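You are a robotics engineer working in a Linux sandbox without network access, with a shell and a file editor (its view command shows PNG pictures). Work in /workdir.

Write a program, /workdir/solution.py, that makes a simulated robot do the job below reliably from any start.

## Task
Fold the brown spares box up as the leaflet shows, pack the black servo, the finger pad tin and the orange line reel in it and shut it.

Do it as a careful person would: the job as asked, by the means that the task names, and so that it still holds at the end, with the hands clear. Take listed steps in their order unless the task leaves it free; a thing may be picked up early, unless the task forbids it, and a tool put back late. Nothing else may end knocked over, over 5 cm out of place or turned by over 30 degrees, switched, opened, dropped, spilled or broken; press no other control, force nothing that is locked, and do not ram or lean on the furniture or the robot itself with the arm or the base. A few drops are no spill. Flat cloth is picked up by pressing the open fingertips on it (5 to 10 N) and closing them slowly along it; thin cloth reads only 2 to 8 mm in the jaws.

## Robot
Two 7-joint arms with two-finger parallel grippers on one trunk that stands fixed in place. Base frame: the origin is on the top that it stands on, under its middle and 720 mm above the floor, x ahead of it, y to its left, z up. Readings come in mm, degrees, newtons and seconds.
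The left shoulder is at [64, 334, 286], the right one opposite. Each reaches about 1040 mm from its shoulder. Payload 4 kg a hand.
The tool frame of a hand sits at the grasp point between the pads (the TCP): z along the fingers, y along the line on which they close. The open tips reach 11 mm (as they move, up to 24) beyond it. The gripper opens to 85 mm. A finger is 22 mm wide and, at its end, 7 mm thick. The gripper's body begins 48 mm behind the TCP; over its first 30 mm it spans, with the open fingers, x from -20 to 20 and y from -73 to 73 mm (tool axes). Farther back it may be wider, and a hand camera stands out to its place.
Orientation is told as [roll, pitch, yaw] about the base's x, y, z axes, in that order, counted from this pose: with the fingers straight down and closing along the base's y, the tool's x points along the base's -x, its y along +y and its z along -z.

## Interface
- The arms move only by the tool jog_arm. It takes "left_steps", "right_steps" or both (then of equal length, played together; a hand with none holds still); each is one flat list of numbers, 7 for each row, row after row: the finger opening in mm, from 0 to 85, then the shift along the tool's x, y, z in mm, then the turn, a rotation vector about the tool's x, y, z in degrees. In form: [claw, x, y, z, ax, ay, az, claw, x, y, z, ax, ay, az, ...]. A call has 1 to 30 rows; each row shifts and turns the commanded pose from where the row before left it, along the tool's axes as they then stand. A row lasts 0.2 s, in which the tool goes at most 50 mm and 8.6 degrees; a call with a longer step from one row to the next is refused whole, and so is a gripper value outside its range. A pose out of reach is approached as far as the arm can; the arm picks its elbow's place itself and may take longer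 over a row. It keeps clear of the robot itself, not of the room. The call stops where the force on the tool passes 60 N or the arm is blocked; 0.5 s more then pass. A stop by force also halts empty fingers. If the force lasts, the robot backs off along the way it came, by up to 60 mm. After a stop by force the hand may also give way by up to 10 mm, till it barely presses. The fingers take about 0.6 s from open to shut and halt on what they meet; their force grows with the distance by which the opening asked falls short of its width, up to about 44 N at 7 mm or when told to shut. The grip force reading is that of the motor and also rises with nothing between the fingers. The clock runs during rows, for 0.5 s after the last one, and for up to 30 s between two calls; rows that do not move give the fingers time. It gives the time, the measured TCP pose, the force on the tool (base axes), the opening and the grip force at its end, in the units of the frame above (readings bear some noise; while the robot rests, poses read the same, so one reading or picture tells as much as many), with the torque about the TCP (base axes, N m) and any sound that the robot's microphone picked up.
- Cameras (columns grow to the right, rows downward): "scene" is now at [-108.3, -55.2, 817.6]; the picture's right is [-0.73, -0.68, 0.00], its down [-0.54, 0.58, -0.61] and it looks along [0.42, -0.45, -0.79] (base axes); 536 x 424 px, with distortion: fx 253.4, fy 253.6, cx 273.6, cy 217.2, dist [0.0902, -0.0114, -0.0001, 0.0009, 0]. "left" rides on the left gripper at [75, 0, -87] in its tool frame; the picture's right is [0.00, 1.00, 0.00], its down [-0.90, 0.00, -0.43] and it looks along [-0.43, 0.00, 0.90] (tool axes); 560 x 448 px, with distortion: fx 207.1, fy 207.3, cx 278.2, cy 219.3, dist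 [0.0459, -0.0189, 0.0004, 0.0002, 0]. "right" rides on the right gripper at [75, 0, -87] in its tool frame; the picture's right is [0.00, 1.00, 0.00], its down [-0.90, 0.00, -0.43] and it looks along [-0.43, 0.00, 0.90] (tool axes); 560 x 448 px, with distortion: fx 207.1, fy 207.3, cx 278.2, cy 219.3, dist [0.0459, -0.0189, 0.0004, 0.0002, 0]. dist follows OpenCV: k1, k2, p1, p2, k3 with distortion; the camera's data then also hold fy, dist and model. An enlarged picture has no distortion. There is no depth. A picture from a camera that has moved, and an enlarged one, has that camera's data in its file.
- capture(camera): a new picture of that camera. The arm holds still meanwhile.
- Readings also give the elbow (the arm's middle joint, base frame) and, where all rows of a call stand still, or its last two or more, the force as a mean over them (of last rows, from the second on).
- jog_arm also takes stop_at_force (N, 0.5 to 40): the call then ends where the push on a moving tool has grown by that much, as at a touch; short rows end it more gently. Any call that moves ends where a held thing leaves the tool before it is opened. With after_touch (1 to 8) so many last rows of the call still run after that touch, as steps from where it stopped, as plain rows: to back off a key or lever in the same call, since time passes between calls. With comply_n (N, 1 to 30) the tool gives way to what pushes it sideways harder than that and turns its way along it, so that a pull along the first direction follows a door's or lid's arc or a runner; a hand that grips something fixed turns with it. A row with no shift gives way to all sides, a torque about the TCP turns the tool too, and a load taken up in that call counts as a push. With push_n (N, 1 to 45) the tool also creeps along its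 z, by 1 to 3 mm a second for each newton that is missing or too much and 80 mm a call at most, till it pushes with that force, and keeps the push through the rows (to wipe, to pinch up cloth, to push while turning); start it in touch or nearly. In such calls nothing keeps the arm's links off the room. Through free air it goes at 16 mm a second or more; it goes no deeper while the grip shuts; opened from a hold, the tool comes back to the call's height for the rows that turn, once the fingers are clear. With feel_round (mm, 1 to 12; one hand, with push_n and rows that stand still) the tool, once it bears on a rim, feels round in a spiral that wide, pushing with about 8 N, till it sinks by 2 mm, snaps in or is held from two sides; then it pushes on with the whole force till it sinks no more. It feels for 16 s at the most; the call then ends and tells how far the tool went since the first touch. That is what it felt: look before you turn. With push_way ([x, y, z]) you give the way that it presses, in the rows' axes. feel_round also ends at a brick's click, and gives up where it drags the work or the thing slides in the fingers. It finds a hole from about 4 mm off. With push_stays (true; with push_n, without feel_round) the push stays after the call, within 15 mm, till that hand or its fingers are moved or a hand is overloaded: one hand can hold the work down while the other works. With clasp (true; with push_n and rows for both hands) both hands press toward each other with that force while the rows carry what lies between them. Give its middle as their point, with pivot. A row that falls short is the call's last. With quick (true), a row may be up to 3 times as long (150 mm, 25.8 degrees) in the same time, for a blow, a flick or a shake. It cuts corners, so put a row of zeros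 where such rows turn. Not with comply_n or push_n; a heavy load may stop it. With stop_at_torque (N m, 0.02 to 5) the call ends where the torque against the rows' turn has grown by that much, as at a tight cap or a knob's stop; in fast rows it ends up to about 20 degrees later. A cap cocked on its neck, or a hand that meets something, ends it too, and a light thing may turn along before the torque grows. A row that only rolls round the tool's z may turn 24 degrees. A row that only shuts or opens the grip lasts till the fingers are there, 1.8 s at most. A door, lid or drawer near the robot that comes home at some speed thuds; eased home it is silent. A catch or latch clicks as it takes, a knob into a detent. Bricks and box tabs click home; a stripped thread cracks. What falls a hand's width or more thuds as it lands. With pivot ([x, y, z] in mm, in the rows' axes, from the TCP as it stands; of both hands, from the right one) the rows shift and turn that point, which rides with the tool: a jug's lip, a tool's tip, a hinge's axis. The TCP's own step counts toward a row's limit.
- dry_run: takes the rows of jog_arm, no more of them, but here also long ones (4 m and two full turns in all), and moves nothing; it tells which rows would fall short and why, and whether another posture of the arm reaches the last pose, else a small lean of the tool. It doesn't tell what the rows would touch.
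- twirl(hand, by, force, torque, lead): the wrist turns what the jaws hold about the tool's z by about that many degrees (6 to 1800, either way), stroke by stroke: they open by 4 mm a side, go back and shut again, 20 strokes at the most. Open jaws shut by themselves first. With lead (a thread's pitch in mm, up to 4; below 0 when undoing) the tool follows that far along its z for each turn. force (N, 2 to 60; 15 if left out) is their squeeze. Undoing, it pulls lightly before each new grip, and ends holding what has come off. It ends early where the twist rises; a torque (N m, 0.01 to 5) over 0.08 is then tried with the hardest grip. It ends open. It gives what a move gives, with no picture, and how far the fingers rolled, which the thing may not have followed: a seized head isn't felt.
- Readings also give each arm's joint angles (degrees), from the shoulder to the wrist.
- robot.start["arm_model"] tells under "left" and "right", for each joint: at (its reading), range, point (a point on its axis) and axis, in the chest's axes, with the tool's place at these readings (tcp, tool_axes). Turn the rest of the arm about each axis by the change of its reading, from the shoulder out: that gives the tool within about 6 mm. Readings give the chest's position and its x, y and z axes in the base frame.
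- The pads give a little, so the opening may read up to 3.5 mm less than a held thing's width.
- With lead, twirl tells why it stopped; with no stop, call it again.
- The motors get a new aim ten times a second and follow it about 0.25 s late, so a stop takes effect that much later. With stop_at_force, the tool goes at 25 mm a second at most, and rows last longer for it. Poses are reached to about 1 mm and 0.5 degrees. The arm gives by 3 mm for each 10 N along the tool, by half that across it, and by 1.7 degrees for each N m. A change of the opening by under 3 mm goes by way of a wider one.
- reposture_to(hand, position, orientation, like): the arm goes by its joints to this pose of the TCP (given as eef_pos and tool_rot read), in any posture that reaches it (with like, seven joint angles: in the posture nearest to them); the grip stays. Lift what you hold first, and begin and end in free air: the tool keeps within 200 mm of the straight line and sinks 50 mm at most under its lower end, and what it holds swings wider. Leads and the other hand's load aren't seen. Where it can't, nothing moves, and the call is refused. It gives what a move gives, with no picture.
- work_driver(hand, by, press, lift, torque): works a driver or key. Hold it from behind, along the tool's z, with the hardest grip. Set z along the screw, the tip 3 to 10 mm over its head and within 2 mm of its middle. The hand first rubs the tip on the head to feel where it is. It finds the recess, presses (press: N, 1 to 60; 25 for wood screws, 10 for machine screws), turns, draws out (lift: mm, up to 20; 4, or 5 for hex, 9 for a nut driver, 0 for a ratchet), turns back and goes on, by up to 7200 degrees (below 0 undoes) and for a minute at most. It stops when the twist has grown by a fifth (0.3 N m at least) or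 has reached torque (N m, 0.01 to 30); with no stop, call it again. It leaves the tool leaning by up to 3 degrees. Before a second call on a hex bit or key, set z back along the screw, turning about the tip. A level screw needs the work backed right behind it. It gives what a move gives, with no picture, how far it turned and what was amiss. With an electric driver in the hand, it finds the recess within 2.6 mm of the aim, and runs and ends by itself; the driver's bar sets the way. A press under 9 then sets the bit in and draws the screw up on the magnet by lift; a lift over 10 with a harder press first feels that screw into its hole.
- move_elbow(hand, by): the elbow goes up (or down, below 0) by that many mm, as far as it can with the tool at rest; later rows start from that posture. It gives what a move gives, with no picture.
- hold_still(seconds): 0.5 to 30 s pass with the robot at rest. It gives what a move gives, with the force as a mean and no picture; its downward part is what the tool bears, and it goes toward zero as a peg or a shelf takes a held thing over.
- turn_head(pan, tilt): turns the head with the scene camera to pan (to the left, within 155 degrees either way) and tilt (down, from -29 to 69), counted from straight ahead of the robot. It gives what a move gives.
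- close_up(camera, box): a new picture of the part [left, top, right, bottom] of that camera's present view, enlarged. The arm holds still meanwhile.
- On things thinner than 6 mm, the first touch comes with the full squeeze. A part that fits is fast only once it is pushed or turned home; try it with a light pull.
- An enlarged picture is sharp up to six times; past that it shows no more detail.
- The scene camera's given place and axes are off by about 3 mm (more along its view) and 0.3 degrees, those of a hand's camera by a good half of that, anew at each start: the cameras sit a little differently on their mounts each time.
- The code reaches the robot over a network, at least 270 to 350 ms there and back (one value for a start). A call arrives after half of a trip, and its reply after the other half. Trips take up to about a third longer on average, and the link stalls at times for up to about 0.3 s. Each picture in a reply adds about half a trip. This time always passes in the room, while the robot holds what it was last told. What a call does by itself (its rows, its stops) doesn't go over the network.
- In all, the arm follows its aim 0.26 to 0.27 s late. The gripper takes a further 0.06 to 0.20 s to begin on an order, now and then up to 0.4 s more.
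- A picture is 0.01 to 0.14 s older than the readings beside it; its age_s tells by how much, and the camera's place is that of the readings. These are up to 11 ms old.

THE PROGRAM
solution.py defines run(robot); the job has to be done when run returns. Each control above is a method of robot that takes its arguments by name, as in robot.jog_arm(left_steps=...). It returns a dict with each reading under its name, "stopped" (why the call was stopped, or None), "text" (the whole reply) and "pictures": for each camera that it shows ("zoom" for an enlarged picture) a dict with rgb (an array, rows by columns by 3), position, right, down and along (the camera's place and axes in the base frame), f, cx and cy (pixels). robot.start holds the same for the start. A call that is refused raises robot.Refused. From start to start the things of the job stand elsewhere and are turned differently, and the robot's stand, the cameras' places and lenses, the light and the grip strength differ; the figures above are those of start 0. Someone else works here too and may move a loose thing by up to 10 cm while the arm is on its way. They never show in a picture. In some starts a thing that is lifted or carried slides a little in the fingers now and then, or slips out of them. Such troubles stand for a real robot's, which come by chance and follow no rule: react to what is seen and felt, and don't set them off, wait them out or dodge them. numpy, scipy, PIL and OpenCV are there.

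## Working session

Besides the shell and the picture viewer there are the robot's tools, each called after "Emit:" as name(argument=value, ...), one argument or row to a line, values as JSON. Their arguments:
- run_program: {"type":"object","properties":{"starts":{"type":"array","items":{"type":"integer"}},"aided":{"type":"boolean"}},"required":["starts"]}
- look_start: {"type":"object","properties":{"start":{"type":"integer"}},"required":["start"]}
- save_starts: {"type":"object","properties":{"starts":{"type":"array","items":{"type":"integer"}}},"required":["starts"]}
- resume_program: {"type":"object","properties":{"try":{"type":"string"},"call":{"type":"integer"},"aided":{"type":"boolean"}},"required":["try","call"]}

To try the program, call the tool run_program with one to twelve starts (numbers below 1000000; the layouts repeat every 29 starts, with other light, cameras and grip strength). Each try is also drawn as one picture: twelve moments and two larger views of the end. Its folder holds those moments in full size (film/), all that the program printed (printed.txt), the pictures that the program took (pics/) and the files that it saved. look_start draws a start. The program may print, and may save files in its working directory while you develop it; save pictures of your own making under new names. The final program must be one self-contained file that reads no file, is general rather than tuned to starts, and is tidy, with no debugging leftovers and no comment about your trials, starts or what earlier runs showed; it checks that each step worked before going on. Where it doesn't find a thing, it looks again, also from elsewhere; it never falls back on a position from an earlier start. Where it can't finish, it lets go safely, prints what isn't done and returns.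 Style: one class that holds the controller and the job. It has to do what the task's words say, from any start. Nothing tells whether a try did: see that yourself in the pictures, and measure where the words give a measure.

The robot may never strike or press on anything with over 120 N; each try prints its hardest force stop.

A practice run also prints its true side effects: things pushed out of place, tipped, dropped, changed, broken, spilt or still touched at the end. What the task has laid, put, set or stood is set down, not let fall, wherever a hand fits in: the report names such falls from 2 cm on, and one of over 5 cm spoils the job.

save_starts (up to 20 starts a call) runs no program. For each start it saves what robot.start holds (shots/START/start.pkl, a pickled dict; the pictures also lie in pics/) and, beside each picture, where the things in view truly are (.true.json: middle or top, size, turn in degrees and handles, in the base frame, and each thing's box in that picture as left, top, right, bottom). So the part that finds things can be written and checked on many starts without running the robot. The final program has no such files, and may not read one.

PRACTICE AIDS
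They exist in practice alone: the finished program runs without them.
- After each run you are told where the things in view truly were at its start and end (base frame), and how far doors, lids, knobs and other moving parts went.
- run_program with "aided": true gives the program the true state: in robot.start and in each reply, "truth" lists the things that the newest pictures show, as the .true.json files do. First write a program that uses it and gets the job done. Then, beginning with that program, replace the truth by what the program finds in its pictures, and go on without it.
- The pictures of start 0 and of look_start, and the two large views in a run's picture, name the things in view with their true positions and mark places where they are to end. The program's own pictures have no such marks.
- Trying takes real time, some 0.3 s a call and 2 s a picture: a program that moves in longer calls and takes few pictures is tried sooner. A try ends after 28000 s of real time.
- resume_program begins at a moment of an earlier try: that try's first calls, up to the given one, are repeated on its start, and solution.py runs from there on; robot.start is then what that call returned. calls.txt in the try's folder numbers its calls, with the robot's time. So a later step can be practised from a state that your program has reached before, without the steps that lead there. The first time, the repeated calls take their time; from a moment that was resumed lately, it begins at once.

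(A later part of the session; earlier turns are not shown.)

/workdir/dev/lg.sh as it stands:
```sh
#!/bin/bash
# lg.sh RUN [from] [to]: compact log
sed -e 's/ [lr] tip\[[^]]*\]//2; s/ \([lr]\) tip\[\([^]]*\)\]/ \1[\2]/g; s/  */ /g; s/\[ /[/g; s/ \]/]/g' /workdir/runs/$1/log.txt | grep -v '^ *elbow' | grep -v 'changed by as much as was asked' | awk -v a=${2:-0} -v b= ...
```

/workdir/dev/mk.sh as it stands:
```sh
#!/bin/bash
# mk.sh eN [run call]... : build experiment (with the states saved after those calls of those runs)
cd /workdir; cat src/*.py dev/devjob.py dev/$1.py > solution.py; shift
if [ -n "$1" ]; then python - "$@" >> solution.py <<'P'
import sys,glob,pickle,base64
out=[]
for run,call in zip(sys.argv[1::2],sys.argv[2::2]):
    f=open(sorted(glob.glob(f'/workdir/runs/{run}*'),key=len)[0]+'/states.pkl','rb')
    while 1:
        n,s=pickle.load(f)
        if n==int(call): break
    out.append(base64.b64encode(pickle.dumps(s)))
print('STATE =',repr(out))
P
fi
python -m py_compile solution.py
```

View /workdir/runs/068_start49/film.png

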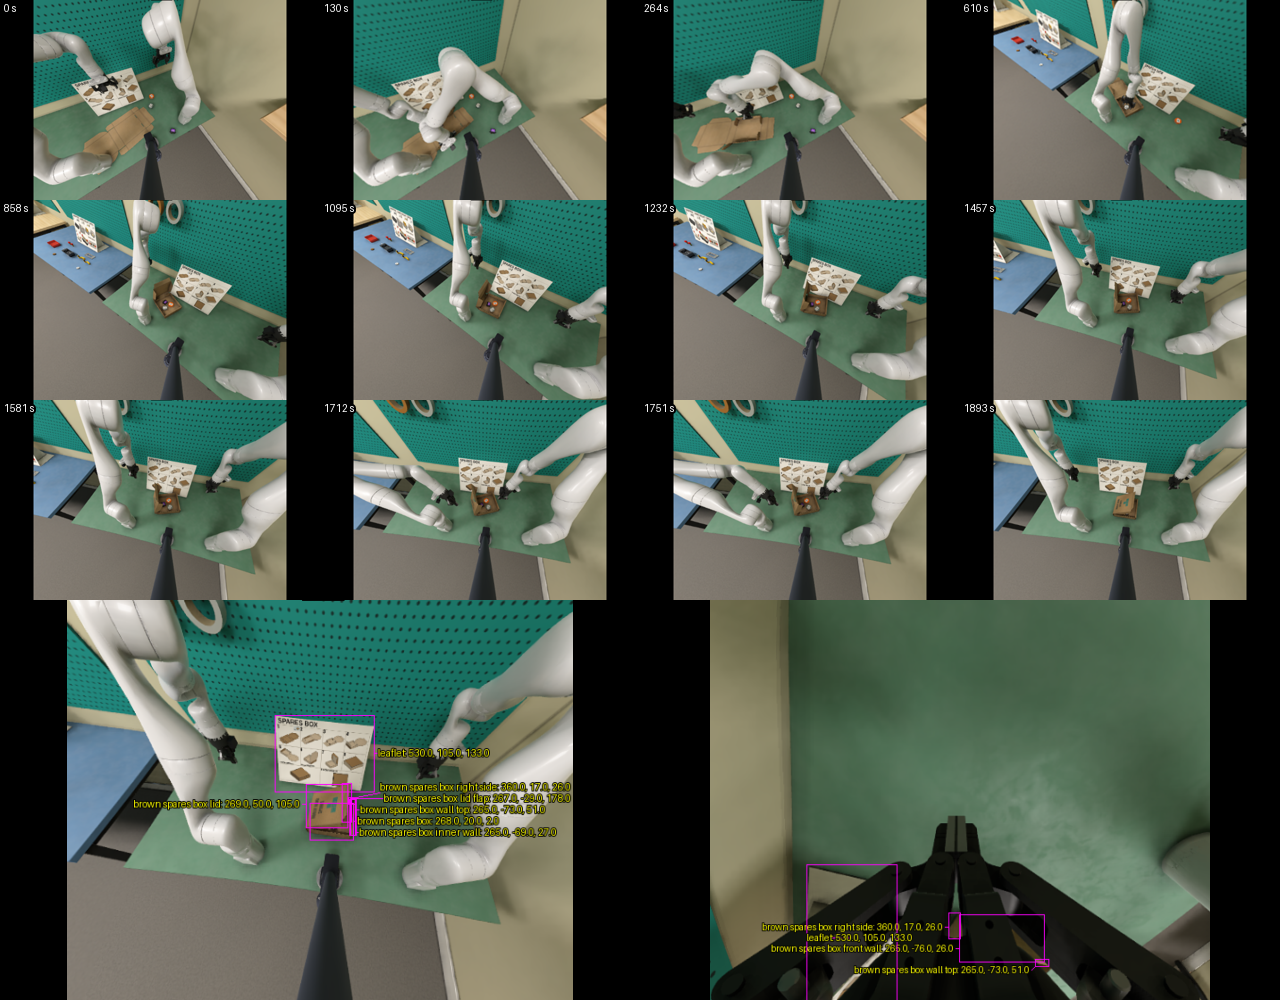

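View /workdir/runs/068_start29/film.png

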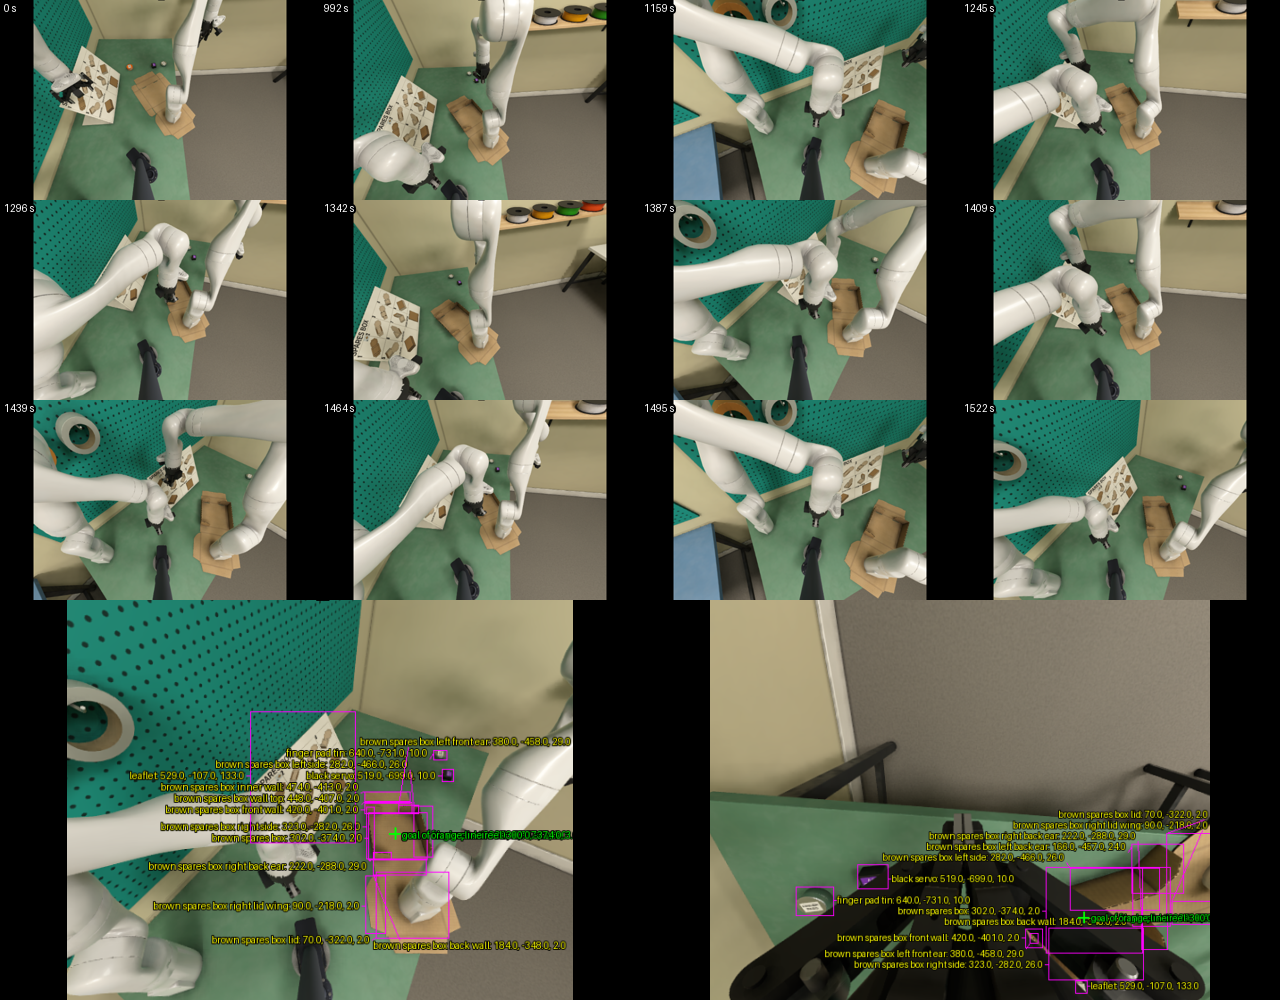

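```bash
cd /workdir; cat src/d_see.py
```

```text
    # ------------------------------------------------------------------ seeing

    def view(self, picture):
        """A picture freed of distortion, as its projection and masks of the kinds of colour.

        Colours are judged against the green of the table. What the robot hides is left out.
        """
        lens = np.array([(picture["f"], 0, picture["cx"]), (0, picture.get("fy", picture["f"]), picture["cy"]), (0, 0, 1)])
        rgb = cv2.GaussianBlur(picture["rgb"].astype(np.float32), (0, 0), .7) + 4
        rgb = cv2.undistort(rgb, lens, vec(*picture.get("dist", (0,) * 5)))
        seen = cv2.erode((rgb.min(-1) > 3.9).astype(np.uint8), np.ones((3, 3), np.uint8))
        rgb = np.maximum(rgb, 4)
        a, b = np.log(rgb[..., 1] / rgb[..., 0]), np.log(rgb[..., 1] / rgb[..., 2])
        green = (a > .18) & (a < .55) & (b > .1) & (rgb[..., 1] > 45)
        a0, b0, g0 = [np.median(c[green]) for c in (a, b, rgb[..., 1])] if green.sum() > 2000 else (.33, .25, 100)
        a, b, light = a - a0, b - b0, rgb.max(-1) / g0
        view = dict(eye=vec(*picture["position"]), matrix=lens @ [picture["right"], picture["down"], picture["along"]])
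        view["seen"], view["table"] = seen, (np.abs(a) < .15) & (np.abs(b) < .15) & (light > .25) & (seen > 0)
        seen[self.silhouette(view, self.robot_shapes()) > 0] = 0
        for centre, radius in self.robot_balls():
            u, v, depth = self.project(view, centre)
            if depth > radius + 15 and np.hypot(u - lens[0, 2], v - lens[1, 2]) < 3 * lens[0, 0]:
                stretch = np.linalg.norm(centre - view["eye"]) / depth
                cv2.circle(seen, (int(u), int(v)), int(lens[0, 0] * radius * stretch / depth), 0, -1)
        seen = seen > 0
        card = np.clip(-(a + .25) / .12, -1, 1) * (seen & (a > -.72) & (a < .32) & (b > -.13) & (b < .65) & (light > .1))
        view.update(seen=seen, card=card, green=seen & (a > -.15), ground=view["table"] | (card > .9) & (b > 0) & (a > -.62),
                    white=seen & (np.abs(a + .32) < .12) & (b < -.06) & (b > -.35) & (light > .7),
                    orange=seen * (b > -.05) * np.clip(-(a + .57) / .15, 0, 1) * np.clip(2 * light - 1, 0, 1),
                    purple=seen & (a < -.3) & (b < -.42))
        neutral = seen & (np.abs(a + .29) < .15) & (b > -.45)
        view.update(black=neutral & (b < -.08) & (light < .9), grey=neutral & (b < -.02) & (light > .7))
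        return view

    def robot_shapes(self):
        """Convex bodies that cover the feet of the arms, and the fingers as they stand."""
        bodies = [np.array([foot + (*(radius * point), z) for point in CIRCLE for z in np.linspace(0, top[2], 8)])
                  for foot, top, radius in self.posts[:2]]
        for hand in HANDS:
            (p, R), half = self.pose(hand), self.reply[hand + "_gripper_width"] / 2
            tip = finger_reach(2 * half)
            cuts = [(13, half - 2, half + 9, tip + 1), (14, half - 2, half + 13, tip - 30),
                    (13, half - 2, half + 24, tip - 33), (25, 0, 80, -72)]
            cuts = np.array([[(x, y, z) for x in (-a, a) for y in (b, c)] for a, b, c, z in cuts]).reshape(2, 8, 3)
            bodies += [p + body * (1, side, 1) @ R.T for body in cuts for side in (-1, 1)]
        return bodies

    def robot_balls(self):
        """Middles and radii of balls that cover the mast, and the arms down to the fingers."""
        bars, balls = self.posts[2:-1], []
        for hand in HANDS:
            p, R = self.pose(hand)
            elbow = vec(*self.reply[hand + "_elbow"])
            bars += [(self.shoulder[hand], elbow, 62), (elbow, p - WRIST_TO_TCP * R[:, 2], 54)]
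            balls += zip(self.hand_balls(p, R)[8:], HAND_BALLS[8:, 3] + 2)
        return balls + [(centre, radius) for a, b, radius in bars for centre in np.linspace(a, b, 24)]

    def look(self, *cameras):
        views = [self.view(self.call("capture", camera=camera)["pictures"][camera]) for camera in cameras]
        return [self.crop(view) for view in views] if self.leaflet else views

    def crop(self, view):
        """Leaves out of a view what lies beyond the table's walls, and the leaflet."""
        grid = self.table_grid(0.0, 20.0)
        top = self.silhouette(view, [grid[self.table_gaps(grid).min(-1) > 5]])
        leaflet = np.concatenate(self.leaflet_shape(vec(*self.leaflet[0][:2], heading_of(self.leaflet[1]))))
        middle = leaflet.mean(0)
        free = top > self.silhouette(view, [leaflet + 22 * unit(leaflet - middle)])
        return {key: value * free if np.shape(value) == free.shape else value for key, value in view.items()}

    @staticmethod
    def project(view, points):
        """Pixel columns, rows and depths of base frame points."""
        u, v, depth = np.moveaxis((points - view["eye"]) @ view["matrix"].T, -1, 0)
        return u / np.maximum(depth, 1), v / np.maximum(depth, 1), depth

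    def sample(self, view, image, points):
        """Values of an image of this view at base frame points; zero outside it."""
        u, v, depth = self.project(view, points)
        rows, columns = image.shape
        inside = (depth > 1) & (u > 0) & (v > 0) & (u < columns - 1) & (v < rows - 1)
        return image[np.clip(v + .5, 0, rows - 1).astype(int), np.clip(u + .5, 0, columns - 1).astype(int)] * inside

    def silhouette(self, view, bodies):
        """The mask of what these convex bodies, each a set of points, cover in a view."""
        mask = np.zeros(view["seen"].shape, np.uint8)
        u, v, depth = self.project(view, np.concatenate(bodies))
        pixels, first = (16 * np.c_[u, v]).astype(np.int32), 0
        for body in bodies:
            part = slice(first, first + len(body))
            ahead, first = pixels[part][depth[part] > 10], part.stop
            if len(ahead) > 2:
                cv2.fillConvexPoly(mask, cv2.convexHull(ahead), 1, shift=4)
        return mask

    def fit(self, views, scores, shape, start, strides, finest, doubt=lambda q: 0):
        """Finds the x, y, turn and further angles at which a shape covers most of what the scores favour.

        Gives them with that sum, and with the share of the covered scores that agree.
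        """
        scores = [score.astype(np.float32) for score in scores]
        moves = [m for m in itertools.product((-1, 0, 1), repeat=3) if any(m)]
        moves = np.pad(sorted(moves, key=np.count_nonzero), ((0, 0), (0, len(start) - 3)))
        moves = np.r_[moves, np.eye(len(start))[3:], -np.eye(len(start))[3:]] * strides

        def covered(q, images):
            bodies = shape(q)
            masks = [self.silhouette(view, bodies) for view in views]
            return sum(cv2.mean(image, mask)[0] * cv2.countNonZero(mask) for image, mask in zip(images, masks))

        q, best, scale = start, covered(start, scores) - doubt(start), 1.0
        while scale >= finest:
            before = best
            for move in moves * scale:
                while True:
                    worth = covered(q + move, scores) - doubt(q + move)
                    if worth <= best + .5:
                        break
                    q, best = q + move, worth
            scale = scale if best > before + 5 / scale ** .5 else scale / 2
        return q, best, covered(q, scores) / max(covered(q, [np.abs(score) for score in scores]), 1)

    def table_grid(self, height, spacing=8.0):
        return np.stack(np.broadcast_arrays(np.arange(-500, 1250, spacing)[:, None], np.arange(-1150, 1150, spacing), height), -1)

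    def find_table(self, views):
        """The table top as four edges (outward normal, offset), the long one at the robot last."""
        grid = self.table_grid(0.0)
        top = np.any([self.sample(view, view["table"], grid) for view in views], 0)
        top = cv2.morphologyEx(top.astype(np.uint8), cv2.MORPH_OPEN, np.ones((5, 5), np.uint8))
        count, labels, stats, _ = cv2.connectedComponentsWithStats(top)
        points = grid[np.isin(labels, [i for i in range(1, count) if stats[i, 4] > 400])][:, :2]
        if len(points) < 2000:
            raise Setback("the table top was not seen")
        angles = np.radians(np.arange(0, 90, .5))[:, None] + np.arange(4) * np.pi / 2
        normals = np.stack([np.cos(angles), np.sin(angles)], -1)
        offsets = np.percentile(normals @ points[::3].T, 99.7, axis=-1) + 4
        best = np.argmin((offsets[:, 0] + offsets[:, 2]) * (offsets[:, 1] + offsets[:, 3]))
        edges = np.c_[normals[best], offsets[best]]
        front = np.argmin(edges[:, 2] + 3 * (edges[:, 2] + np.roll(edges[:, 2], 2)))
        self.table = np.roll(edges, 3 - front, 0)

    def densest(self, views, images, height, size, spacing=8.0, near=(0 * Z, np.inf)):
        """The spot over the table, within a circle, around which these images of the views hold most, and their share there."""
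        grid = self.table_grid(height, spacing)
        found = [self.sample(view, image.astype(np.float32), grid) for view, image in zip(views, images)]
        found = np.max(found, 0).clip(0) + np.min(found, 0).clip(None, 0)
        free = (self.table_gaps(grid).min(-1) > 0) & (self.trunk_gap(grid * (1, 1, 0)) > 0)
        found, free = (cv2.GaussianBlur(np.float32(image), (0, 0), size / spacing / 3) for image in (found * free, free))
        found = found / np.maximum(free, .4) * (np.linalg.norm((grid - near[0])[..., :2], axis=-1) < near[1])
        return grid.reshape(-1, 3)[np.argmax(found)] * (1, 1, 0), found.max()

    @staticmethod
    def placed(bodies, q):
        """Bodies shifted and turned to a place given as x, y and turn."""
        c, s = np.cos(np.radians(q[2])), np.sin(np.radians(q[2]))
        return [body @ ((c, s, 0), (-s, c, 0), (0, 0, 1)) + (q[0], q[1], 0) for body in bodies]

    def leaflet_shape(self, q):
        half, foot, lean, top = LEAFLET
        faces = [np.array([(x, side * foot * (1 - t) + lean * t, top * t) for x in np.linspace(-half, half, 6) for t in (0, .5, 1)])
                 for side in (-1, 1)]
        return self.placed(faces, q)

    def find_leaflet(self, views):
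        """Finds the leaflet anywhere, or sees whether it has been pushed off its known place."""
        scores = [view["white"] * 1.0 - view["green"] for view in views]
        if self.leaflet:
            q = known = vec(*self.leaflet[0][:2], heading_of(self.leaflet[1]))
        else:
            spot, known = self.densest(views, [view["white"] for view in views], 130.0, 250)[0], None
            fits = [self.fit(views, scores, self.leaflet_shape, vec(*spot[:2], yaw), (48, 48, 12), .25) for yaw in range(0, 360, 45)]
            q = max(fits, key=lambda f: f[1])[0]
        q, _, agreed = self.fit(views, scores, self.leaflet_shape, q, (12, 12, 3), .1,
                                lambda q: 0 if known is None else 3 * self.travel(known, q))
        if agreed > .7:
            self.leaflet = vec(*q[:2], 0), turn(Z, q[2])
        elif known is None:
            raise Setback("the leaflet was not seen")

    def box_shape(self, q, angles):
        """The panels as sets of points, with the middle of the blank at a slide place."""
        key = tuple(angles.items())
        if key != self.shaped[0]:
            frames = self.panel_frames(angles)
            self.shaped = key, [PANEL_POINTS[name] @ R.T + t - 85 * Y for name, (R, t) in frames.items()]
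        return self.placed(self.shaped[1], q)

    def fit_box(self, views, start, angles, stride, finest):
        """Fits the box's place and, in fine strides, the panels that may sag; gives the sum, both and the agreeing share."""
        locked = TRAY if "front wall" in self.done else ()
        loose = [name for name in angles if name not in locked and stride < 10]
        scores, begun = [view["card"] for view in views], vec(*start, *(angles[name] for name in loose))

        def bent(q):
            return {**angles, **dict(zip(loose, q[3:]))}

        q, worth, _ = self.fit(views, scores, lambda q: self.box_shape(q, bent(q)), begun,
                               stride * vec(1, 1, .25, *[1.5] * len(loose)), finest / stride,
                               lambda q: 2 * np.square(q - begun)[3:].sum())
        shape = self.box_shape(q, bent(q))
        masks = [self.silhouette(view, shape) for view in views]
        wrong = sum(np.clip(score * (1 - 2.0 * mask), 0, 1).sum() for score, mask in zip(scores, masks))
        return worth, q[:3], bent(q), 1 - wrong / max(sum(score.clip(0).sum() for score in scores), 1)

    def search_box(self, views, *known):
        """The rough slide place of the box, near the known ones or anywhere on the table."""
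        spot = self.densest(views, [view["card"] > .5 for view in views], 0.0, 400)[0]
        yaws = known[0][2] + vec(-45, 0, 45) if known else range(0, 360, 45)
        starts = [*known, *(vec(*spot[:2], yaw) for yaw in yaws)]
        fits = [self.fit_box(views, q, angles, 48, 6) for q in starts for angles in self.guesses]
        return max(fits, key=lambda f: f[0])[1]

    def find_box(self, cameras, earlier=()):
        """Looks at the box, finds its place, and puts first the guess at its panels' angles that fits best; gives the views.

        Where the outline does not agree with the pictures, the head looks too and the search goes wider.
        """
        views, q = [*earlier, *self.look(*cameras)], self.as_slide(self.place)
        for least in (.975, .94, .88):
            if least == .94:
                q = self.fit_box(views, q, self.guesses[0], 24, 3)[1]
            if least == .88:
                self.face(self.place[0])
                views += self.look("scene")
                q = self.search_box(views, q)
            fits = [self.fit_box(views, q, angles, 4, .5) for angles in self.guesses]
            best = int(np.argmax([fit[0] + 250 * (k == 0) for k, fit in enumerate(fits)]))
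            _, q, angles, agreed = fits[best]
            if agreed > least:
                self.relocate(q)
                self.angles = angles
                self.guesses.insert(0, self.guesses.pop(best))
                return views
        raise Setback("the box was not seen")

    def relocate(self, q):
        """Takes a slide place as the place of the box; what lies in it has gone with it."""
        origin, axes = self.from_slide(q)
        for name in filter(self.is_inside, self.items):
            (centre, yaw), turned = self.items[name], axes @ self.place[1].T
            self.items[name] = origin + turned @ (centre - self.place[0]), yaw + heading_of(turned)
        self.place = origin, axes

    def face(self, point):
        """Turns the head toward a point on the table."""
        x, y, z = point - self.head
        self.call("turn_head", pan=float(np.clip(np.degrees(np.arctan2(y, x)), -120, 120)),
                  tilt=float(np.clip(np.degrees(np.arctan2(-z, np.hypot(x, y))), 35, 62)))

    def item_shape(self, name, q, level):
        """A thing as convex bodies; of the tin only its top, as its side mirrors the table."""
        radius, height = ITEMS[name][1:]
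        heights = (height,) if name == TIN else (0, height)
        if name == SERVO:
            outlines = [[(x, y) for x in (-a, a) for y in (b, c)] for a, b, c in SERVO_BLOCKS]
        else:
            outlines = [radius * CIRCLE]
        return self.placed([np.array([(x, y, level + z) for x, y in outline for z in heights]) for outline in outlines], q)

    def beside(self, view, name):
        """The mask of the other things in a view."""
        return self.silhouette(view, [Z[None]] + [body for other, (centre, yaw) in self.items.items() if other != name
                                                  for body in self.item_shape(other, vec(*centre[:2], yaw), centre[2])])

    def spot_item(self, name, views):
        """Finds a thing roughly, by its colour; one that has fallen may lie upside down. Tells whether it was seen."""
        for k, (colour, enough) in enumerate(ITEM_COLOURS[name][:1 + (name in self.fallen)]):
            near = (self.place[0], 110) if name in self.packed else (self.fallen[name], 260) if k else (self.place[0], np.inf)
            marks = [view[colour] - 3.0 * (view["orange"] + view["purple"]) * (name == TIN) for view in views]
            if k:
                marks = [mark * (1 - self.beside(view, name)) - .6 * view["table"] for mark, view in zip(marks, views)]
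            spot, share = self.densest(views, marks, ITEMS[name][2], 45, 4.0, near)
            if name in self.items:
                known, there = self.densest(views, marks, ITEMS[name][2], 45, 4.0, (self.items[name][0], 35))
                spot = known if there > max(enough, .6 * share) else spot
            if share > enough:
                self.items[name] = spot + CARD * self.on_card(spot) * Z, self.items.get(name, (None, 0.0))[1]
                return True
        return False

    def find_item(self, name, views):
        """Finds a thing in close views and fits its outline; tells whether it was seen."""
        if not self.spot_item(name, views):
            return False
        spot = self.items[name][0]
        grounds = [view["ground"] | view["green"] & (name == TIN) for view in views]
        scores = [(view["seen"] > ground + self.beside(view, name)) * 1.0 - ground for view, ground in zip(views, grounds)]

        def off_label(q):
            label = self.placed([SERVO_LABEL + spot[2] * Z], q)
            return 5 * sum(np.count_nonzero(view["purple"] > self.silhouette(view, label)) for view in views if name == SERVO)

        fits = [self.fit(views, scores, lambda q: self.item_shape(name, q, spot[2]), vec(*spot[:2], yaw),
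                         (4, 4, 12 * (name == SERVO)), .1, off_label) for yaw in (range(0, 360, 45) if name == SERVO else [0])]
        q, _, agreed = max(fits, key=lambda f: f[1])
        if agreed > .35 and np.linalg.norm(q[:2] - spot[:2]) < 28:
            self.items[name] = vec(*q[:2], spot[2]), q[2]
        return True

    def on_card(self, spot):
        x, y, _ = (spot - self.place[0]) @ self.place[1]
        return abs(x) < 92 and -97 < y < 329

    def lookout(self, views, visited):
        """The hand and a new pose from which to see most of the table that these views do not show well."""
        grid = self.table_grid(10.0, 40.0)
        grid = grid[(self.table_gaps(grid).min(-1) > 20) & (self.leaflet_gap(grid) > 0) & (self.trunk_gap(grid) > 20)]
        shown = [self.sample(view, view["seen"], grid) * np.interp(np.linalg.norm(grid - view["eye"], axis=1), (450, 700), (1, .85))
                 for view in views]
        q = np.array(list(itertools.product(np.arange(-120, 121, 20), (300, 420, 540), (290, 400), [0], [0], [0])), float)
        best = []
        for hand in HANDS:
            p, R = self.from_polar(hand, q)
            gain = np.exp(-(np.linalg.norm((p[:, None] - grid)[..., :2], axis=-1) / 220) ** 2) @ (1 - np.max(shown, 0))
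            gain *= self.air_gaps(hand, p, R, self.aim[hand].width, self.aim[OTHER[hand]]).min(-1) > 15
            for place in visited:
                gain *= np.clip(np.linalg.norm((p - place)[:, :2], axis=1) / 250, 0, 1) ** 2
            best.append((gain.max(), hand, Aim(p[np.argmax(gain)], R[np.argmax(gain)], self.aim[hand].width)))
        return max(best, key=lambda entry: entry[0])[1:]

    def seek_items(self, views):
        """Looks for the things whose places are not known, from ever other places."""
        visited = []
        while True:
            missing = [name for name in ITEMS if name not in self.items and not self.spot_item(name, views)]
            if not missing:
                return
            if len(visited) > 6:
                raise Setback(f"the {missing[0]} was not seen")
            hand, aim = self.lookout(views, visited)
            visited.append(aim.p)
            self.bring({hand: aim})
            self.face(aim.p * (1, 1, 0))
            views = views + self.look(hand, "scene")
```

```bash
cd /workdir; cp solution.py old/final_068.py; sed -n 120,220p dev/devjob.py; cat dev/e20.py; bash dev/mk.sh e20
```

```text
    def plan_work(self, now, done, effort):
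        if self.fake and not done and os.path.exists('plan.pkl') and not getattr(self, 'fails', 0): plan = pickle.load(open('plan.pkl', 'rb'))
        else: plan = BoxJob.plan_work(self, now, done, effort)
        if self.fake and not done: pickle.dump(plan, open('plan.pkl', 'wb'))
        if len(done) == len(self.done): print(self.ncall, 'PLAN', *[f"{p[-1].round().astype(int).tolist()}{','.join(map(SHORT, n))}" for p, n in plan or []], f'cpu {time.process_time() - self.cpu:.0f}')
        return plan

    def carry(self, name, spots, costs):
        print(self.ncall, f"{self.reply['time']:.0f} CARRY", name, self.items[name][0][:2], len(spots))
        ok = BoxJob.carry(self, name, spots, costs)
        if self.fake or not ok: print('   ->', ok and self.items[name][0][:2])
        return ok

    def slide(self, hand, p, R):
        print(self.ncall, f"{self.reply['time']:.0f} SLIDE", hand, len(p), 'at', (p[0] - self.place[0]) @ self.place[1], 'z', R[0][:, 2] @ self.place[1])
        return BoxJob.slide(self, hand, p, R)

    def take_up(self, name, *a):
        self.inside = 1; r = BoxJob.take_up(self, name, *a); hand, _, push, hold = r
        lean = lambda R: np.degrees(np.arcsin(-R[:2, 2])).round().astype(int).tolist()
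        hd = lambda R: round(heading_of(R))
        print(self.ncall, f"{self.reply['time']:.0f} STEP", SHORT(name), round(self.rate_step(self.step_for(name, self.done), self.place)[0]), hand, 'at', push['p'][0, :2].round(), hd(push['R'][0]), lean(push['R'][0]), 'hold', hold['p'][0, :2].round(), hd(hold['R'][0]), lean(hold['R'][0]))
        return r

    def ang(self):
        now = {k: round(v['now']) for k, v in self.T.items() if 'now' in v}; was = getattr(self, 'was', {})
        ch = {k: v for k, v in now.items() if abs(v - was.get(k, 0)) > (1 if 'lid' not in k else 0)}; self.was = {**was, **ch}
        return ' '.join(f"{SHORT(k)}{v}" for k, v in ch.items())

    def note(self, tag, *hands):
        if self.place is None or self.fake and 'setback' not in tag: return print(self.ncall, tag) if 'setback' in tag else None
        o, B = self.place; to, tB = getattr(self, 'tp', self.place)
        s = f"{self.reply['time']:.0f}   . {tag}:"
        for h in hands[:getattr(self, 'nh', 2)]:
            p, R = self.pose(h); tip = p + self.reach(np.clip(self.reply[h + '_gripper_width'], 0, 85)) * R[:, 2]
            s += f" {h[0]} tip{(tip - o) @ B} e{np.round((p - self.aim[h].p) @ B).astype(int)} F{np.round(self.force(h) @ B).astype(int)}"
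            if self.aim[h].width: s += f" w{self.reply[h + '_gripper_width']}/{self.reply[h + '_grip_force']}"
        tilt = self.T.get('box', {}).get('tilt')
        print(self.ncall, s, '|', self.ang(), *(['| box', np.round((to - o) @ B)[:2], round(np.degrees(np.arcsin((B.T @ tB)[1, 0])), 1), tilt or ''] if np.linalg.norm(to - o) > 4 or abs((B.T @ tB)[1, 0]) > .025 or tilt else []), self.reply.get('heard') or '')

    @staticmethod
    def reach(width):
        return np.sqrt(57.5 ** 2 - (width / 2 - 5.5) ** 2) - 33

    def attempt(self, action):
        def loud():
            try: action()
            except (Setback, self.robot.Refused):
                print('   in', ' < '.join(f.name for f in traceback.extract_tb(__import__('sys').exc_info()[2])[:1:-1])); self.fails = getattr(self, 'fails', 0) + (.4 if isinstance(__import__('sys').exc_info()[1], Lost) else 1); raise
        if getattr(self, 'fails', 0) >= MOST_FAILS and action == self.work: return 'too many setbacks'
        return BoxJob.attempt(self, loud)
MOST_FAILS = 4


def run(robot):
    j = Dev(robot)
    try:
        j.run()
    except Exception:
        print(traceback.format_exc())
    print('END', j.reply['time'], 'cpu', round(time.process_time() - j.cpu), j.done[-1:], j.ang())
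    builtins.print('end', j.reply['time'], j.done[-1:], 'setbacks', getattr(j, 'fails', 0))
```

Emit:
run_program(
  starts=[49,53,29,54],
  aided=true,
)

```text
start 49: the program ran to its end; ended at 702 s after 285 calls; force stops 0; side effects: none; picture: runs/069_start49/film.png
truly, at the start (base frame, mm): brown spares box middle [208.0, 111.0, 2.0], turned 14.0 degrees; black servo middle [9.0, -190.0, 10.0], turned 54.0 degrees; brown spares box inside top [207.0, 113.0, 3.0], turned 14.0 degrees; finger pad tin middle [311.0, -127.0, 10.0], turned 126.0 degrees; orange line reel middle [405.0, -179.0, 10.0], turned -166.0 degrees; leaflet middle [525.0, 105.0, 133.0], turned -92.0 degrees; brown spares box right front ear middle [349.0, 20.0, 2.0], turned to -0.0 degrees (shut 90.0, open 0.0); brown spares box right side middle [320.0, 139.0, 2.0], turned to 0.0 degrees (shut 90.0, open 0.0); brown spares box right back ear middle [291.0, 256.0, 2.0], turned to 0.0 degrees (shut 90.0, open 0.0); brown spares box front wall middle [236.0, -6.0, 2.0], turned to -0.0 degrees (shut 90.0, open 0.0); brown spares box wall top middle [243.0, -33.0, 2.0], turned to -0.0 degrees (shut 90.0, open 0.0); brown spares box inner wall middle [250.0, -60.0, 2.0], turned to 0.0 degrees (shut 90.0, open 0.0); brown spares box back wall middle [179.0, 229.0, 2.0], turned to -0.0 degrees (shut 90.0, open 0.0); brown spares box right lid wing middle [253.0, 370.0, 2.0], turned to 0.0 degrees (shut 90.0, open 0.0); brown spares box left front ear middle [124.0, -35.0, 2.0], turned to -0.0 degrees (shut 90.0, open 0.0); brown spares box left side middle [95.0, 84.0, 2.0], turned to 0.0 degrees (shut 90.0, open 0.0)
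truly, at the end (base frame, mm): brown spares box back wall middle [318.0, 346.0, 26.0], turned to 88.9 degrees (shut 90.0, open 0.0); brown spares box lid middle [282.0, 263.0, 48.0], turned to 92.9 degrees (shut 90.0, open 0.0); brown spares box right side middle [364.0, 221.0, 26.0], turned to 89.4 degrees (shut 90.0, open 0.0); brown spares box left lid wing middle [204.0, 293.0, 29.0], turned to 98.7 degrees (shut 90.0, open 0.0); brown spares box left side middle [195.0, 293.0, 26.0], turned to 89.4 degrees (shut 90.0, open 0.0); tape roll middle [616.0, 600.0, 562.0], turned -90.0 degrees
truly, parts that move: brown spares box right front ear turns from 90 (shut) to 0 (open) degrees: -0 at the start, -78.9 to 154.8 on the way, 89.6 at the end; brown spares box right side turns from 90 (shut) to 0 (open) degrees: 0 at the start, 0 to 161.4 on the way, 89.4 at the end; brown spares box right back ear turns from 90 (shut) to 0 (open) degrees: 0 at the start, -78.9 to 153.8 on the way, 89.5 at the end; brown spares box front wall turns from 90 (shut) to 0 (open) degrees: -0 at the start, -0.1 to 90.7 on the way, 89.4 at the end; brown spares box wall top turns from 90 (shut) to 0 (open) degrees: -0 at the start, -0 to 97 on the way, 87.2 at the end; brown spares box inner wall turns from 90 (shut) to 0 (open) degrees: 0 at the start, 0 to 109.1 on the way, 92 at the end; brown spares box back wall turns from 90 (shut) to 0 (open) degrees: -0 at the start, -0.2 to 90.5 on the way, 88.9 at the end; brown spares box right lid wing turns from 90 (shut) to 0 (open) degrees: 0 at the start, -0.1 to 172 on the way, 96.8 at the end
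end 702.2 ['lid'] setbacks 0

start 53: the program ran to its end; ended at 809 s after 350 calls; force stops 0; side effects: none; picture: runs/069_start53/film.png
truly, at the start (base frame, mm): brown spares box middle [233.0, -232.0, 2.0], turned 59.0 degrees; black servo middle [480.0, -580.0, 10.0], turned 70.0 degrees; brown spares box inside top [231.0, -231.0, 3.0], turned 59.0 degrees; finger pad tin middle [500.0, -407.0, 10.0], turned 125.0 degrees; orange line reel middle [431.0, -452.0, 10.0], turned 155.0 degrees; leaflet middle [356.0, 37.0, 133.0], turned -44.0 degrees; brown spares box right side middle [293.0, -133.0, 2.0], turned to 0.0 degrees (shut 90.0, open 0.0); brown spares box inner wall middle [384.0, -324.0, 2.0], turned to 0.0 degrees (shut 90.0, open 0.0); brown spares box right front ear middle [398.0, -197.0, 2.0], turned to -0.0 degrees (shut 90.0, open 0.0); brown spares box wall top middle [360.0, -310.0, 2.0], turned to -0.0 degrees (shut 90.0, open 0.0); brown spares box front wall middle [336.0, -295.0, 2.0], turned to -0.0 degrees (shut 90.0, open 0.0); brown spares box right back ear middle [190.0, -70.0, 2.0], turned to 0.0 degrees (shut 90.0, open 0.0); brown spares box left front ear middle [277.0, -395.0, 2.0], turned to -0.0 degrees (shut 90.0, open 0.0); brown spares box back wall middle [129.0, -169.0, 2.0], turned to -0.0 degrees (shut 90.0, open 0.0); brown spares box right lid wing middle [83.0, -16.0, 2.0], turned to 0.0 degrees (shut 90.0, open 0.0); brown spares box left side middle [172.0, -331.0, 2.0], turned to 0.0 degrees (shut 90.0, open 0.0)
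truly, at the end (base frame, mm): brown spares box middle [522.0, -352.0, 2.0], turned 75.0 degrees; leaflet middle [356.0, 37.0, 133.0], turned -44.0 degrees; brown spares box left side middle [500.0, -441.0, 26.0], turned to 89.6 degrees (shut 90.0, open 0.0); brown spares box left lid wing middle [497.0, -432.0, 28.0], turned to 97.9 degrees (shut 90.0, open 0.0); brown spares box lid middle [516.0, -350.0, 48.0], turned to 94.3 degrees (shut 90.0, open 0.0); brown spares box back wall middle [428.0, -327.0, 26.0], turned to 87.6 degrees (shut 90.0, open 0.0); brown spares box wall top middle [613.0, -375.0, 51.0], turned to 87.9 degrees (shut 90.0, open 0.0); brown spares box inner wall middle [609.0, -374.0, 27.0], turned to 91.3 degrees (shut 90.0, open 0.0); brown spares box front wall middle [616.0, -376.0, 26.0], turned to 89.4 degrees (shut 90.0, open 0.0)
truly, parts that move: brown spares box right side turns from 90 (shut) to 0 (open) degrees: 0 at the start, -0.1 to 160.9 on the way, 89.6 at the end; brown spares box inner wall turns from 90 (shut) to 0 (open) degrees: 0 at the start, 0 to 107.6 on the way, 91.3 at the end; brown spares box right front ear turns from 90 (shut) to 0 (open) degrees: -0 at the start, -77.3 to 153.9 on the way, 89.6 at the end; brown spares box wall top turns from 90 (shut) to 0 (open) degrees: -0 at the start, -0 to 94.2 on the way, 87.9 at the end; brown spares box front wall turns from 90 (shut) to 0 (open) degrees: -0 at the start, -0.1 to 91 on the way, 89.4 at the end; brown spares box right back ear turns from 90 (shut) to 0 (open) degrees: 0 at the start, -77.3 to 147.7 on the way, 89.5 at the end; brown spares box left front ear turns from 90 (shut) to 0 (open) degrees: -0 at the start, -76.7 to 151.5 on the way, 89.6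 at the end; brown spares box back wall turns from 90 (shut) to 0 (open) degrees: -0 at the start, -0.2 to 90.5 on the way, 87.6 at the end
end 809.3 ['lid'] setbacks 0.8

start 29: the program ran to its end; ended at 726 s after 314 calls; force stops 0; side effects: none; picture: runs/069_start29/film.png
truly, at the start (base frame, mm): brown spares box middle [274.0, -395.0, 2.0], turned 76.0 degrees; black servo middle [477.0, -571.0, 10.0], turned -32.0 degrees; brown spares box inside top [272.0, -394.0, 3.0], turned 76.0 degrees; finger pad tin middle [426.0, -644.0, 10.0], turned 170.0 degrees; orange line reel middle [608.0, -422.0, 10.0], turned 155.0 degrees; leaflet middle [529.0, -107.0, 133.0], turned -44.0 degrees; brown spares box left side middle [247.0, -507.0, 2.0], turned to 0.0 degrees (shut 90.0, open 0.0); brown spares box left front ear middle [366.0, -536.0, 2.0], turned to -0.0 degrees (shut 90.0, open 0.0); brown spares box left back ear middle [130.0, -479.0, 2.0], turned to 0.0 degrees (shut 90.0, open 0.0); brown spares box right side middle [301.0, -282.0, 2.0], turned to 0.0 degrees (shut 90.0, open 0.0); brown spares box right front ear middle [420.0, -311.0, 2.0], turned to -0.0 degrees (shut 90.0, open 0.0); brown spares box right back ear middle [184.0, -253.0, 2.0], turned to 0.0 degrees (shut 90.0, open 0.0)
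truly, at the end (base frame, mm): brown spares box middle [445.0, -381.0, 2.0], turned 64.0 degrees; brown spares box left side middle [405.0, -463.0, 26.0], turned to 89.5 degrees (shut 90.0, open 0.0); brown spares box left front ear middle [502.0, -478.0, 26.0], turned to 89.6 degrees (shut 90.0, open 0.0); leaflet middle [529.0, -107.0, 133.0], turned -44.0 degrees; brown spares box lid middle [439.0, -378.0, 48.0], turned to 94.2 degrees (shut 90.0, open 0.0); brown spares box wall top middle [529.0, -422.0, 51.0], turned to 86.8 degrees (shut 90.0, open 0.0); brown spares box inner wall middle [526.0, -420.0, 27.0], turned to 92.4 degrees (shut 90.0, open 0.0); brown spares box lid flap middle [522.0, -418.0, 25.0], turned to 85.5 degrees (shut 90.0, open 0.0); brown spares box front wall middle [532.0, -424.0, 26.0], turned to 89.4 degrees (shut 90.0, open 0.0); brown spares box back wall middle [358.0, -337.0, 26.0], turned to 87.6 degrees (shut 90.0, open 0.0)
truly, parts that move: brown spares box left side turns from 90 (shut) to 0 (open) degrees: 0 at the start, 0 to 161 on the way, 89.5 at the end; brown spares box left front ear turns from 90 (shut) to 0 (open) degrees: -0 at the start, -77.9 to 160.8 on the way, 89.6 at the end; brown spares box left back ear turns from 90 (shut) to 0 (open) degrees: 0 at the start, -77.8 to 151.2 on the way, 89.5 at the end; brown spares box right side turns from 90 (shut) to 0 (open) degrees: 0 at the start, -0.1 to 160.7 on the way, 89.5 at the end; brown spares box right front ear turns from 90 (shut) to 0 (open) degrees: -0 at the start, -76.8 to 156 on the way, 89.6 at the end; brown spares box right back ear turns from 90 (shut) to 0 (open) degrees: 0 at the start, -76.7 to 154.8 on the way, 89.5 at the end; brown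 spares box wall top turns from 90 (shut) to 0 (open) degrees: -0 at the start, -0 to 96.2 on the way, 86.8 at the end; brown spares box inner wall turns from 90 (shut) to 0 (open) degrees: 0 at the start, 0 to 109.1 on the way, 92.4 at the end
end 725.5 ['lid'] setbacks 0.4

start 54: the program ran to its end; ended at 532 s after 194 calls; force stops 0; side effects: none; picture: runs/069_start54/film.png
truly, at the start (base frame, mm): brown spares box middle [54.0, -174.0, 2.0], turned -1.0 degrees; black servo middle [-1.0, -428.0, 10.0], turned -11.0 degrees; brown spares box inside top [54.0, -172.0, 3.0], turned -1.0 degrees; finger pad tin middle [203.0, -419.0, 10.0], turned 81.0 degrees; orange line reel middle [311.0, -499.0, 10.0], turned 159.0 degrees; leaflet middle [422.0, -210.0, 133.0], turned -89.0 degrees; brown spares box right back ear middle [171.0, -55.0, 2.0], turned to 0.0 degrees (shut 90.0, open 0.0); brown spares box right lid wing middle [163.0, 65.0, 2.0], turned to 0.0 degrees (shut 90.0, open 0.0); brown spares box right side middle [170.0, -175.0, 2.0], turned to 0.0 degrees (shut 90.0, open 0.0); brown spares box back wall middle [55.0, -53.0, 2.0], turned to -0.0 degrees (shut 90.0, open 0.0); brown spares box lid middle [57.0, 63.0, 2.0], turned to 0.0 degrees (shut 90.0, open 0.0); brown spares box right front ear middle [168.0, -298.0, 2.0], turned to -0.0 degrees (shut 90.0, open 0.0)
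truly, at the end (base frame, mm): brown spares box middle [226.0, 138.0, 2.0], turned -42.0 degrees; black servo middle [41.0, -488.0, 10.0], turned 1.0 degrees; brown spares box inside top [227.0, 140.0, 3.0], turned -42.0 degrees; finger pad tin middle [190.0, -488.0, 10.0], turned 72.0 degrees; orange line reel middle [311.0, -499.0, 10.0], turned 159.0 degrees; brown spares box lid flap middle [460.0, 396.0, 2.0], turned to 0.0 degrees (shut 90.0, open 0.0); brown spares box lid middle [385.0, 314.0, 2.0], turned to -0.0 degrees (shut 90.0, open 0.0); brown spares box left lid wing middle [309.0, 388.0, 2.0], turned to 0.0 degrees (shut 90.0, open 0.0); brown spares box right lid wing middle [466.0, 245.0, 2.0], turned to 0.1 degrees (shut 90.0, open 0.0); brown spares box back wall middle [307.0, 228.0, 2.0], turned to 0.0 degrees (shut 90.0, open 0.0); brown spares box left back ear middle [240.0, 252.0, 28.0], turned to 89.8 degrees (shut 90.0, open 0.0); brown spares box right back ear middle [336.0, 161.0, 28.0], turned to 95.6 degrees (shut 90.0, open 0.0); leaflet middle [422.0, -210.0, 133.0], turned -89.0 degrees; brown spares box left side middle [157.0, 201.0, 26.0], turned to 85.9 degrees (shut 90.0, open 0.0); brown spares box right side middle [295.0, 75.0, 26.0], turned to 85.0 degrees (shut 90.0, open 0.0); tape roll middle [566.0, 350.0, 562.0], turned -90.0 degrees
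truly, parts that move: brown spares box right back ear turns from 90 (shut) to 0 (open) degrees: 0 at the start, -78.2 to 166.9 on the way, 95.6 at the end; brown spares box right lid wing turns from 90 (shut) to 0 (open) degrees: 0 at the start, 0 to 0.1 on the way, 0.1 at the end; brown spares box right side turns from 90 (shut) to 0 (open) degrees: 0 at the start, -0.1 to 161.2 on the way, 85 at the end; brown spares box back wall turns from 90 (shut) to 0 (open) degrees: -0 at the start, -0.1 to 0.3 on the way, 0 at the end; brown spares box lid turns from 90 (shut) to 0 (open) degrees: 0 at the start, -0.3 to 0.1 on the way, -0 at the end; brown spares box right front ear turns from 90 (shut) to 0 (open) degrees: -0 at the start, -78.3 to 161.9 on the way, 92.2 at the end; brown spares box inner wall turns from 90 (shut) to 0 (open) degrees: 0 at the start, 0 to 0 on the way, -0 at the end; brown spares box wall top turns from 90 (shut) to 0 (open) degrees: -0 at the start, -0.1 to -0 on the way, -0.1 at the end
end 531.6 ['right front ear'] setbacks 4
```

```bash
cd /workdir; for s in 53 29 54; do echo "== $s"; dev/lg.sh 069_start$s | grep -E "setback|^ in |STOP|KEY|PLAN" | cut -c1-170; done; ls runs/068_start49/pics | wc -l; ls runs/068_start49/pics | head -5; sed -n 1,5p runs/068_start49/calls.txt; cat runs/068_start49/pics/$(ls runs/068_start49/pics | grep json | sed -n 20p)
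```

```text
== 53
2 PLAN [242, -336, 58]RS,LS,RFE,LFE,RBE [449, -330, 75]LBE,FW,RLW,LLW,LF,BW,lid cpu 19
38 STOP jog_arm stopped in row 12 (right hand): the held thing left the tool; the commanded pose is now the measured one
 in check_grip < check_grip < carry_to < carry < carry < park < clear_way < slide_to
38 91 . setback: the orange line reel is not in the hand: | 
165 STOP jog_arm stopped in row 3 (right hand): the held thing left the tool; the commanded pose is now the measured one
166 STOP jog_arm stopped in row 4 (right hand): the held thing left the tool; the commanded pose is now the measured one
266 STOP jog_arm stopped in row 10 (right hand): the held thing left the tool; the commanded pose is now the measured one
 in check_grip < check_grip < carry_to < carry < carry < pack
266 593 . setback: the orange line reel is not in the hand: | 
== 29
2 PLAN [236, -353, 76]RS,LS,RFE,LFE,RBE [384, -401, 76]LBE,FW,RLW,LLW [369, -343, 64]LF,BW,lid cpu 23
 in check_grip < check_grip < carry < carry < pack
240 562 . setback: the finger pad tin is not in the hand: | 
== 54
6 PLAN [55, -89, 0]RS [103, 140, -42]LS,RBE [259, 157, -65]LFE,LBE [279, 152, -36]RFE,FW,RLW,LLW,LF,BW [69, 166, -88]lid cpu 89
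115 KEY right hand out of reach, approached as far as the arm can row 18 (row 18: the arm would meet the other arm; short by 15.0 mm and 0.0 degrees)
 in must_move < sweep_ear < fold
115 304 . setback: a move ended early (out of reach): | LFE89 LS86 
116 KEY right hand out of reach, approached as far as the arm can row 2 (row 2: the arm would meet the other arm; short by 22.0 mm and 0.0 degrees)
 in must_move < lift_off
116 305 . setback: a move ended early (out of reach): | 
120 PLAN [258, 163, -67]LBE [314, 210, -43]RFE,LFE [324, 201, -35]FW,RLW,LLW,LF,BW [78, 160, -92]lid cpu 141
 in take_up < take_up < sweep_ear < fold
162 436 . setback: the hands cannot both reach the right front ear: | | box [-5. 0.] -0.5 
166 PLAN [285, 200, -42]RFE,LFE [271, 187, -30]FW,RLW,LF [291, 168, -43]LLW,BW [81, 161, -85]lid cpu 203
 in take_up < take_up < sweep_ear < fold
188 514 . setback: the hands cannot both reach the left front ear: | 
Not finished, as too many setbacks. Not folded: left front ear, front wall, right lid wing, left lid wing, lid flap, back wall, lid. Not packed: black servo, finger pad t
410
000_left.json
000_left.png
000_right.json
000_right.png
000_scene.json
1 2.9 s jog_arm
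2 4.8 s move_elbow
3 5.3 s capture
4 38.0 s jog_arm
5 40.6 s jog_arm
{"position": [292.5, 55.6, 207.3], "right": [-0.1346, 0.9874, 0.0837], "down": [0.9634, 0.1107, 0.244], "along": [0.2317, 0.1135, -0.9661], "f": 207.1, "cx": 278.2, "cy": 219.3, "fy": 207.3, "dist": [0.0459, -0.0189, 0.0004, 0.0002, 0], "model": "radial", "age_s": 0.056}
```

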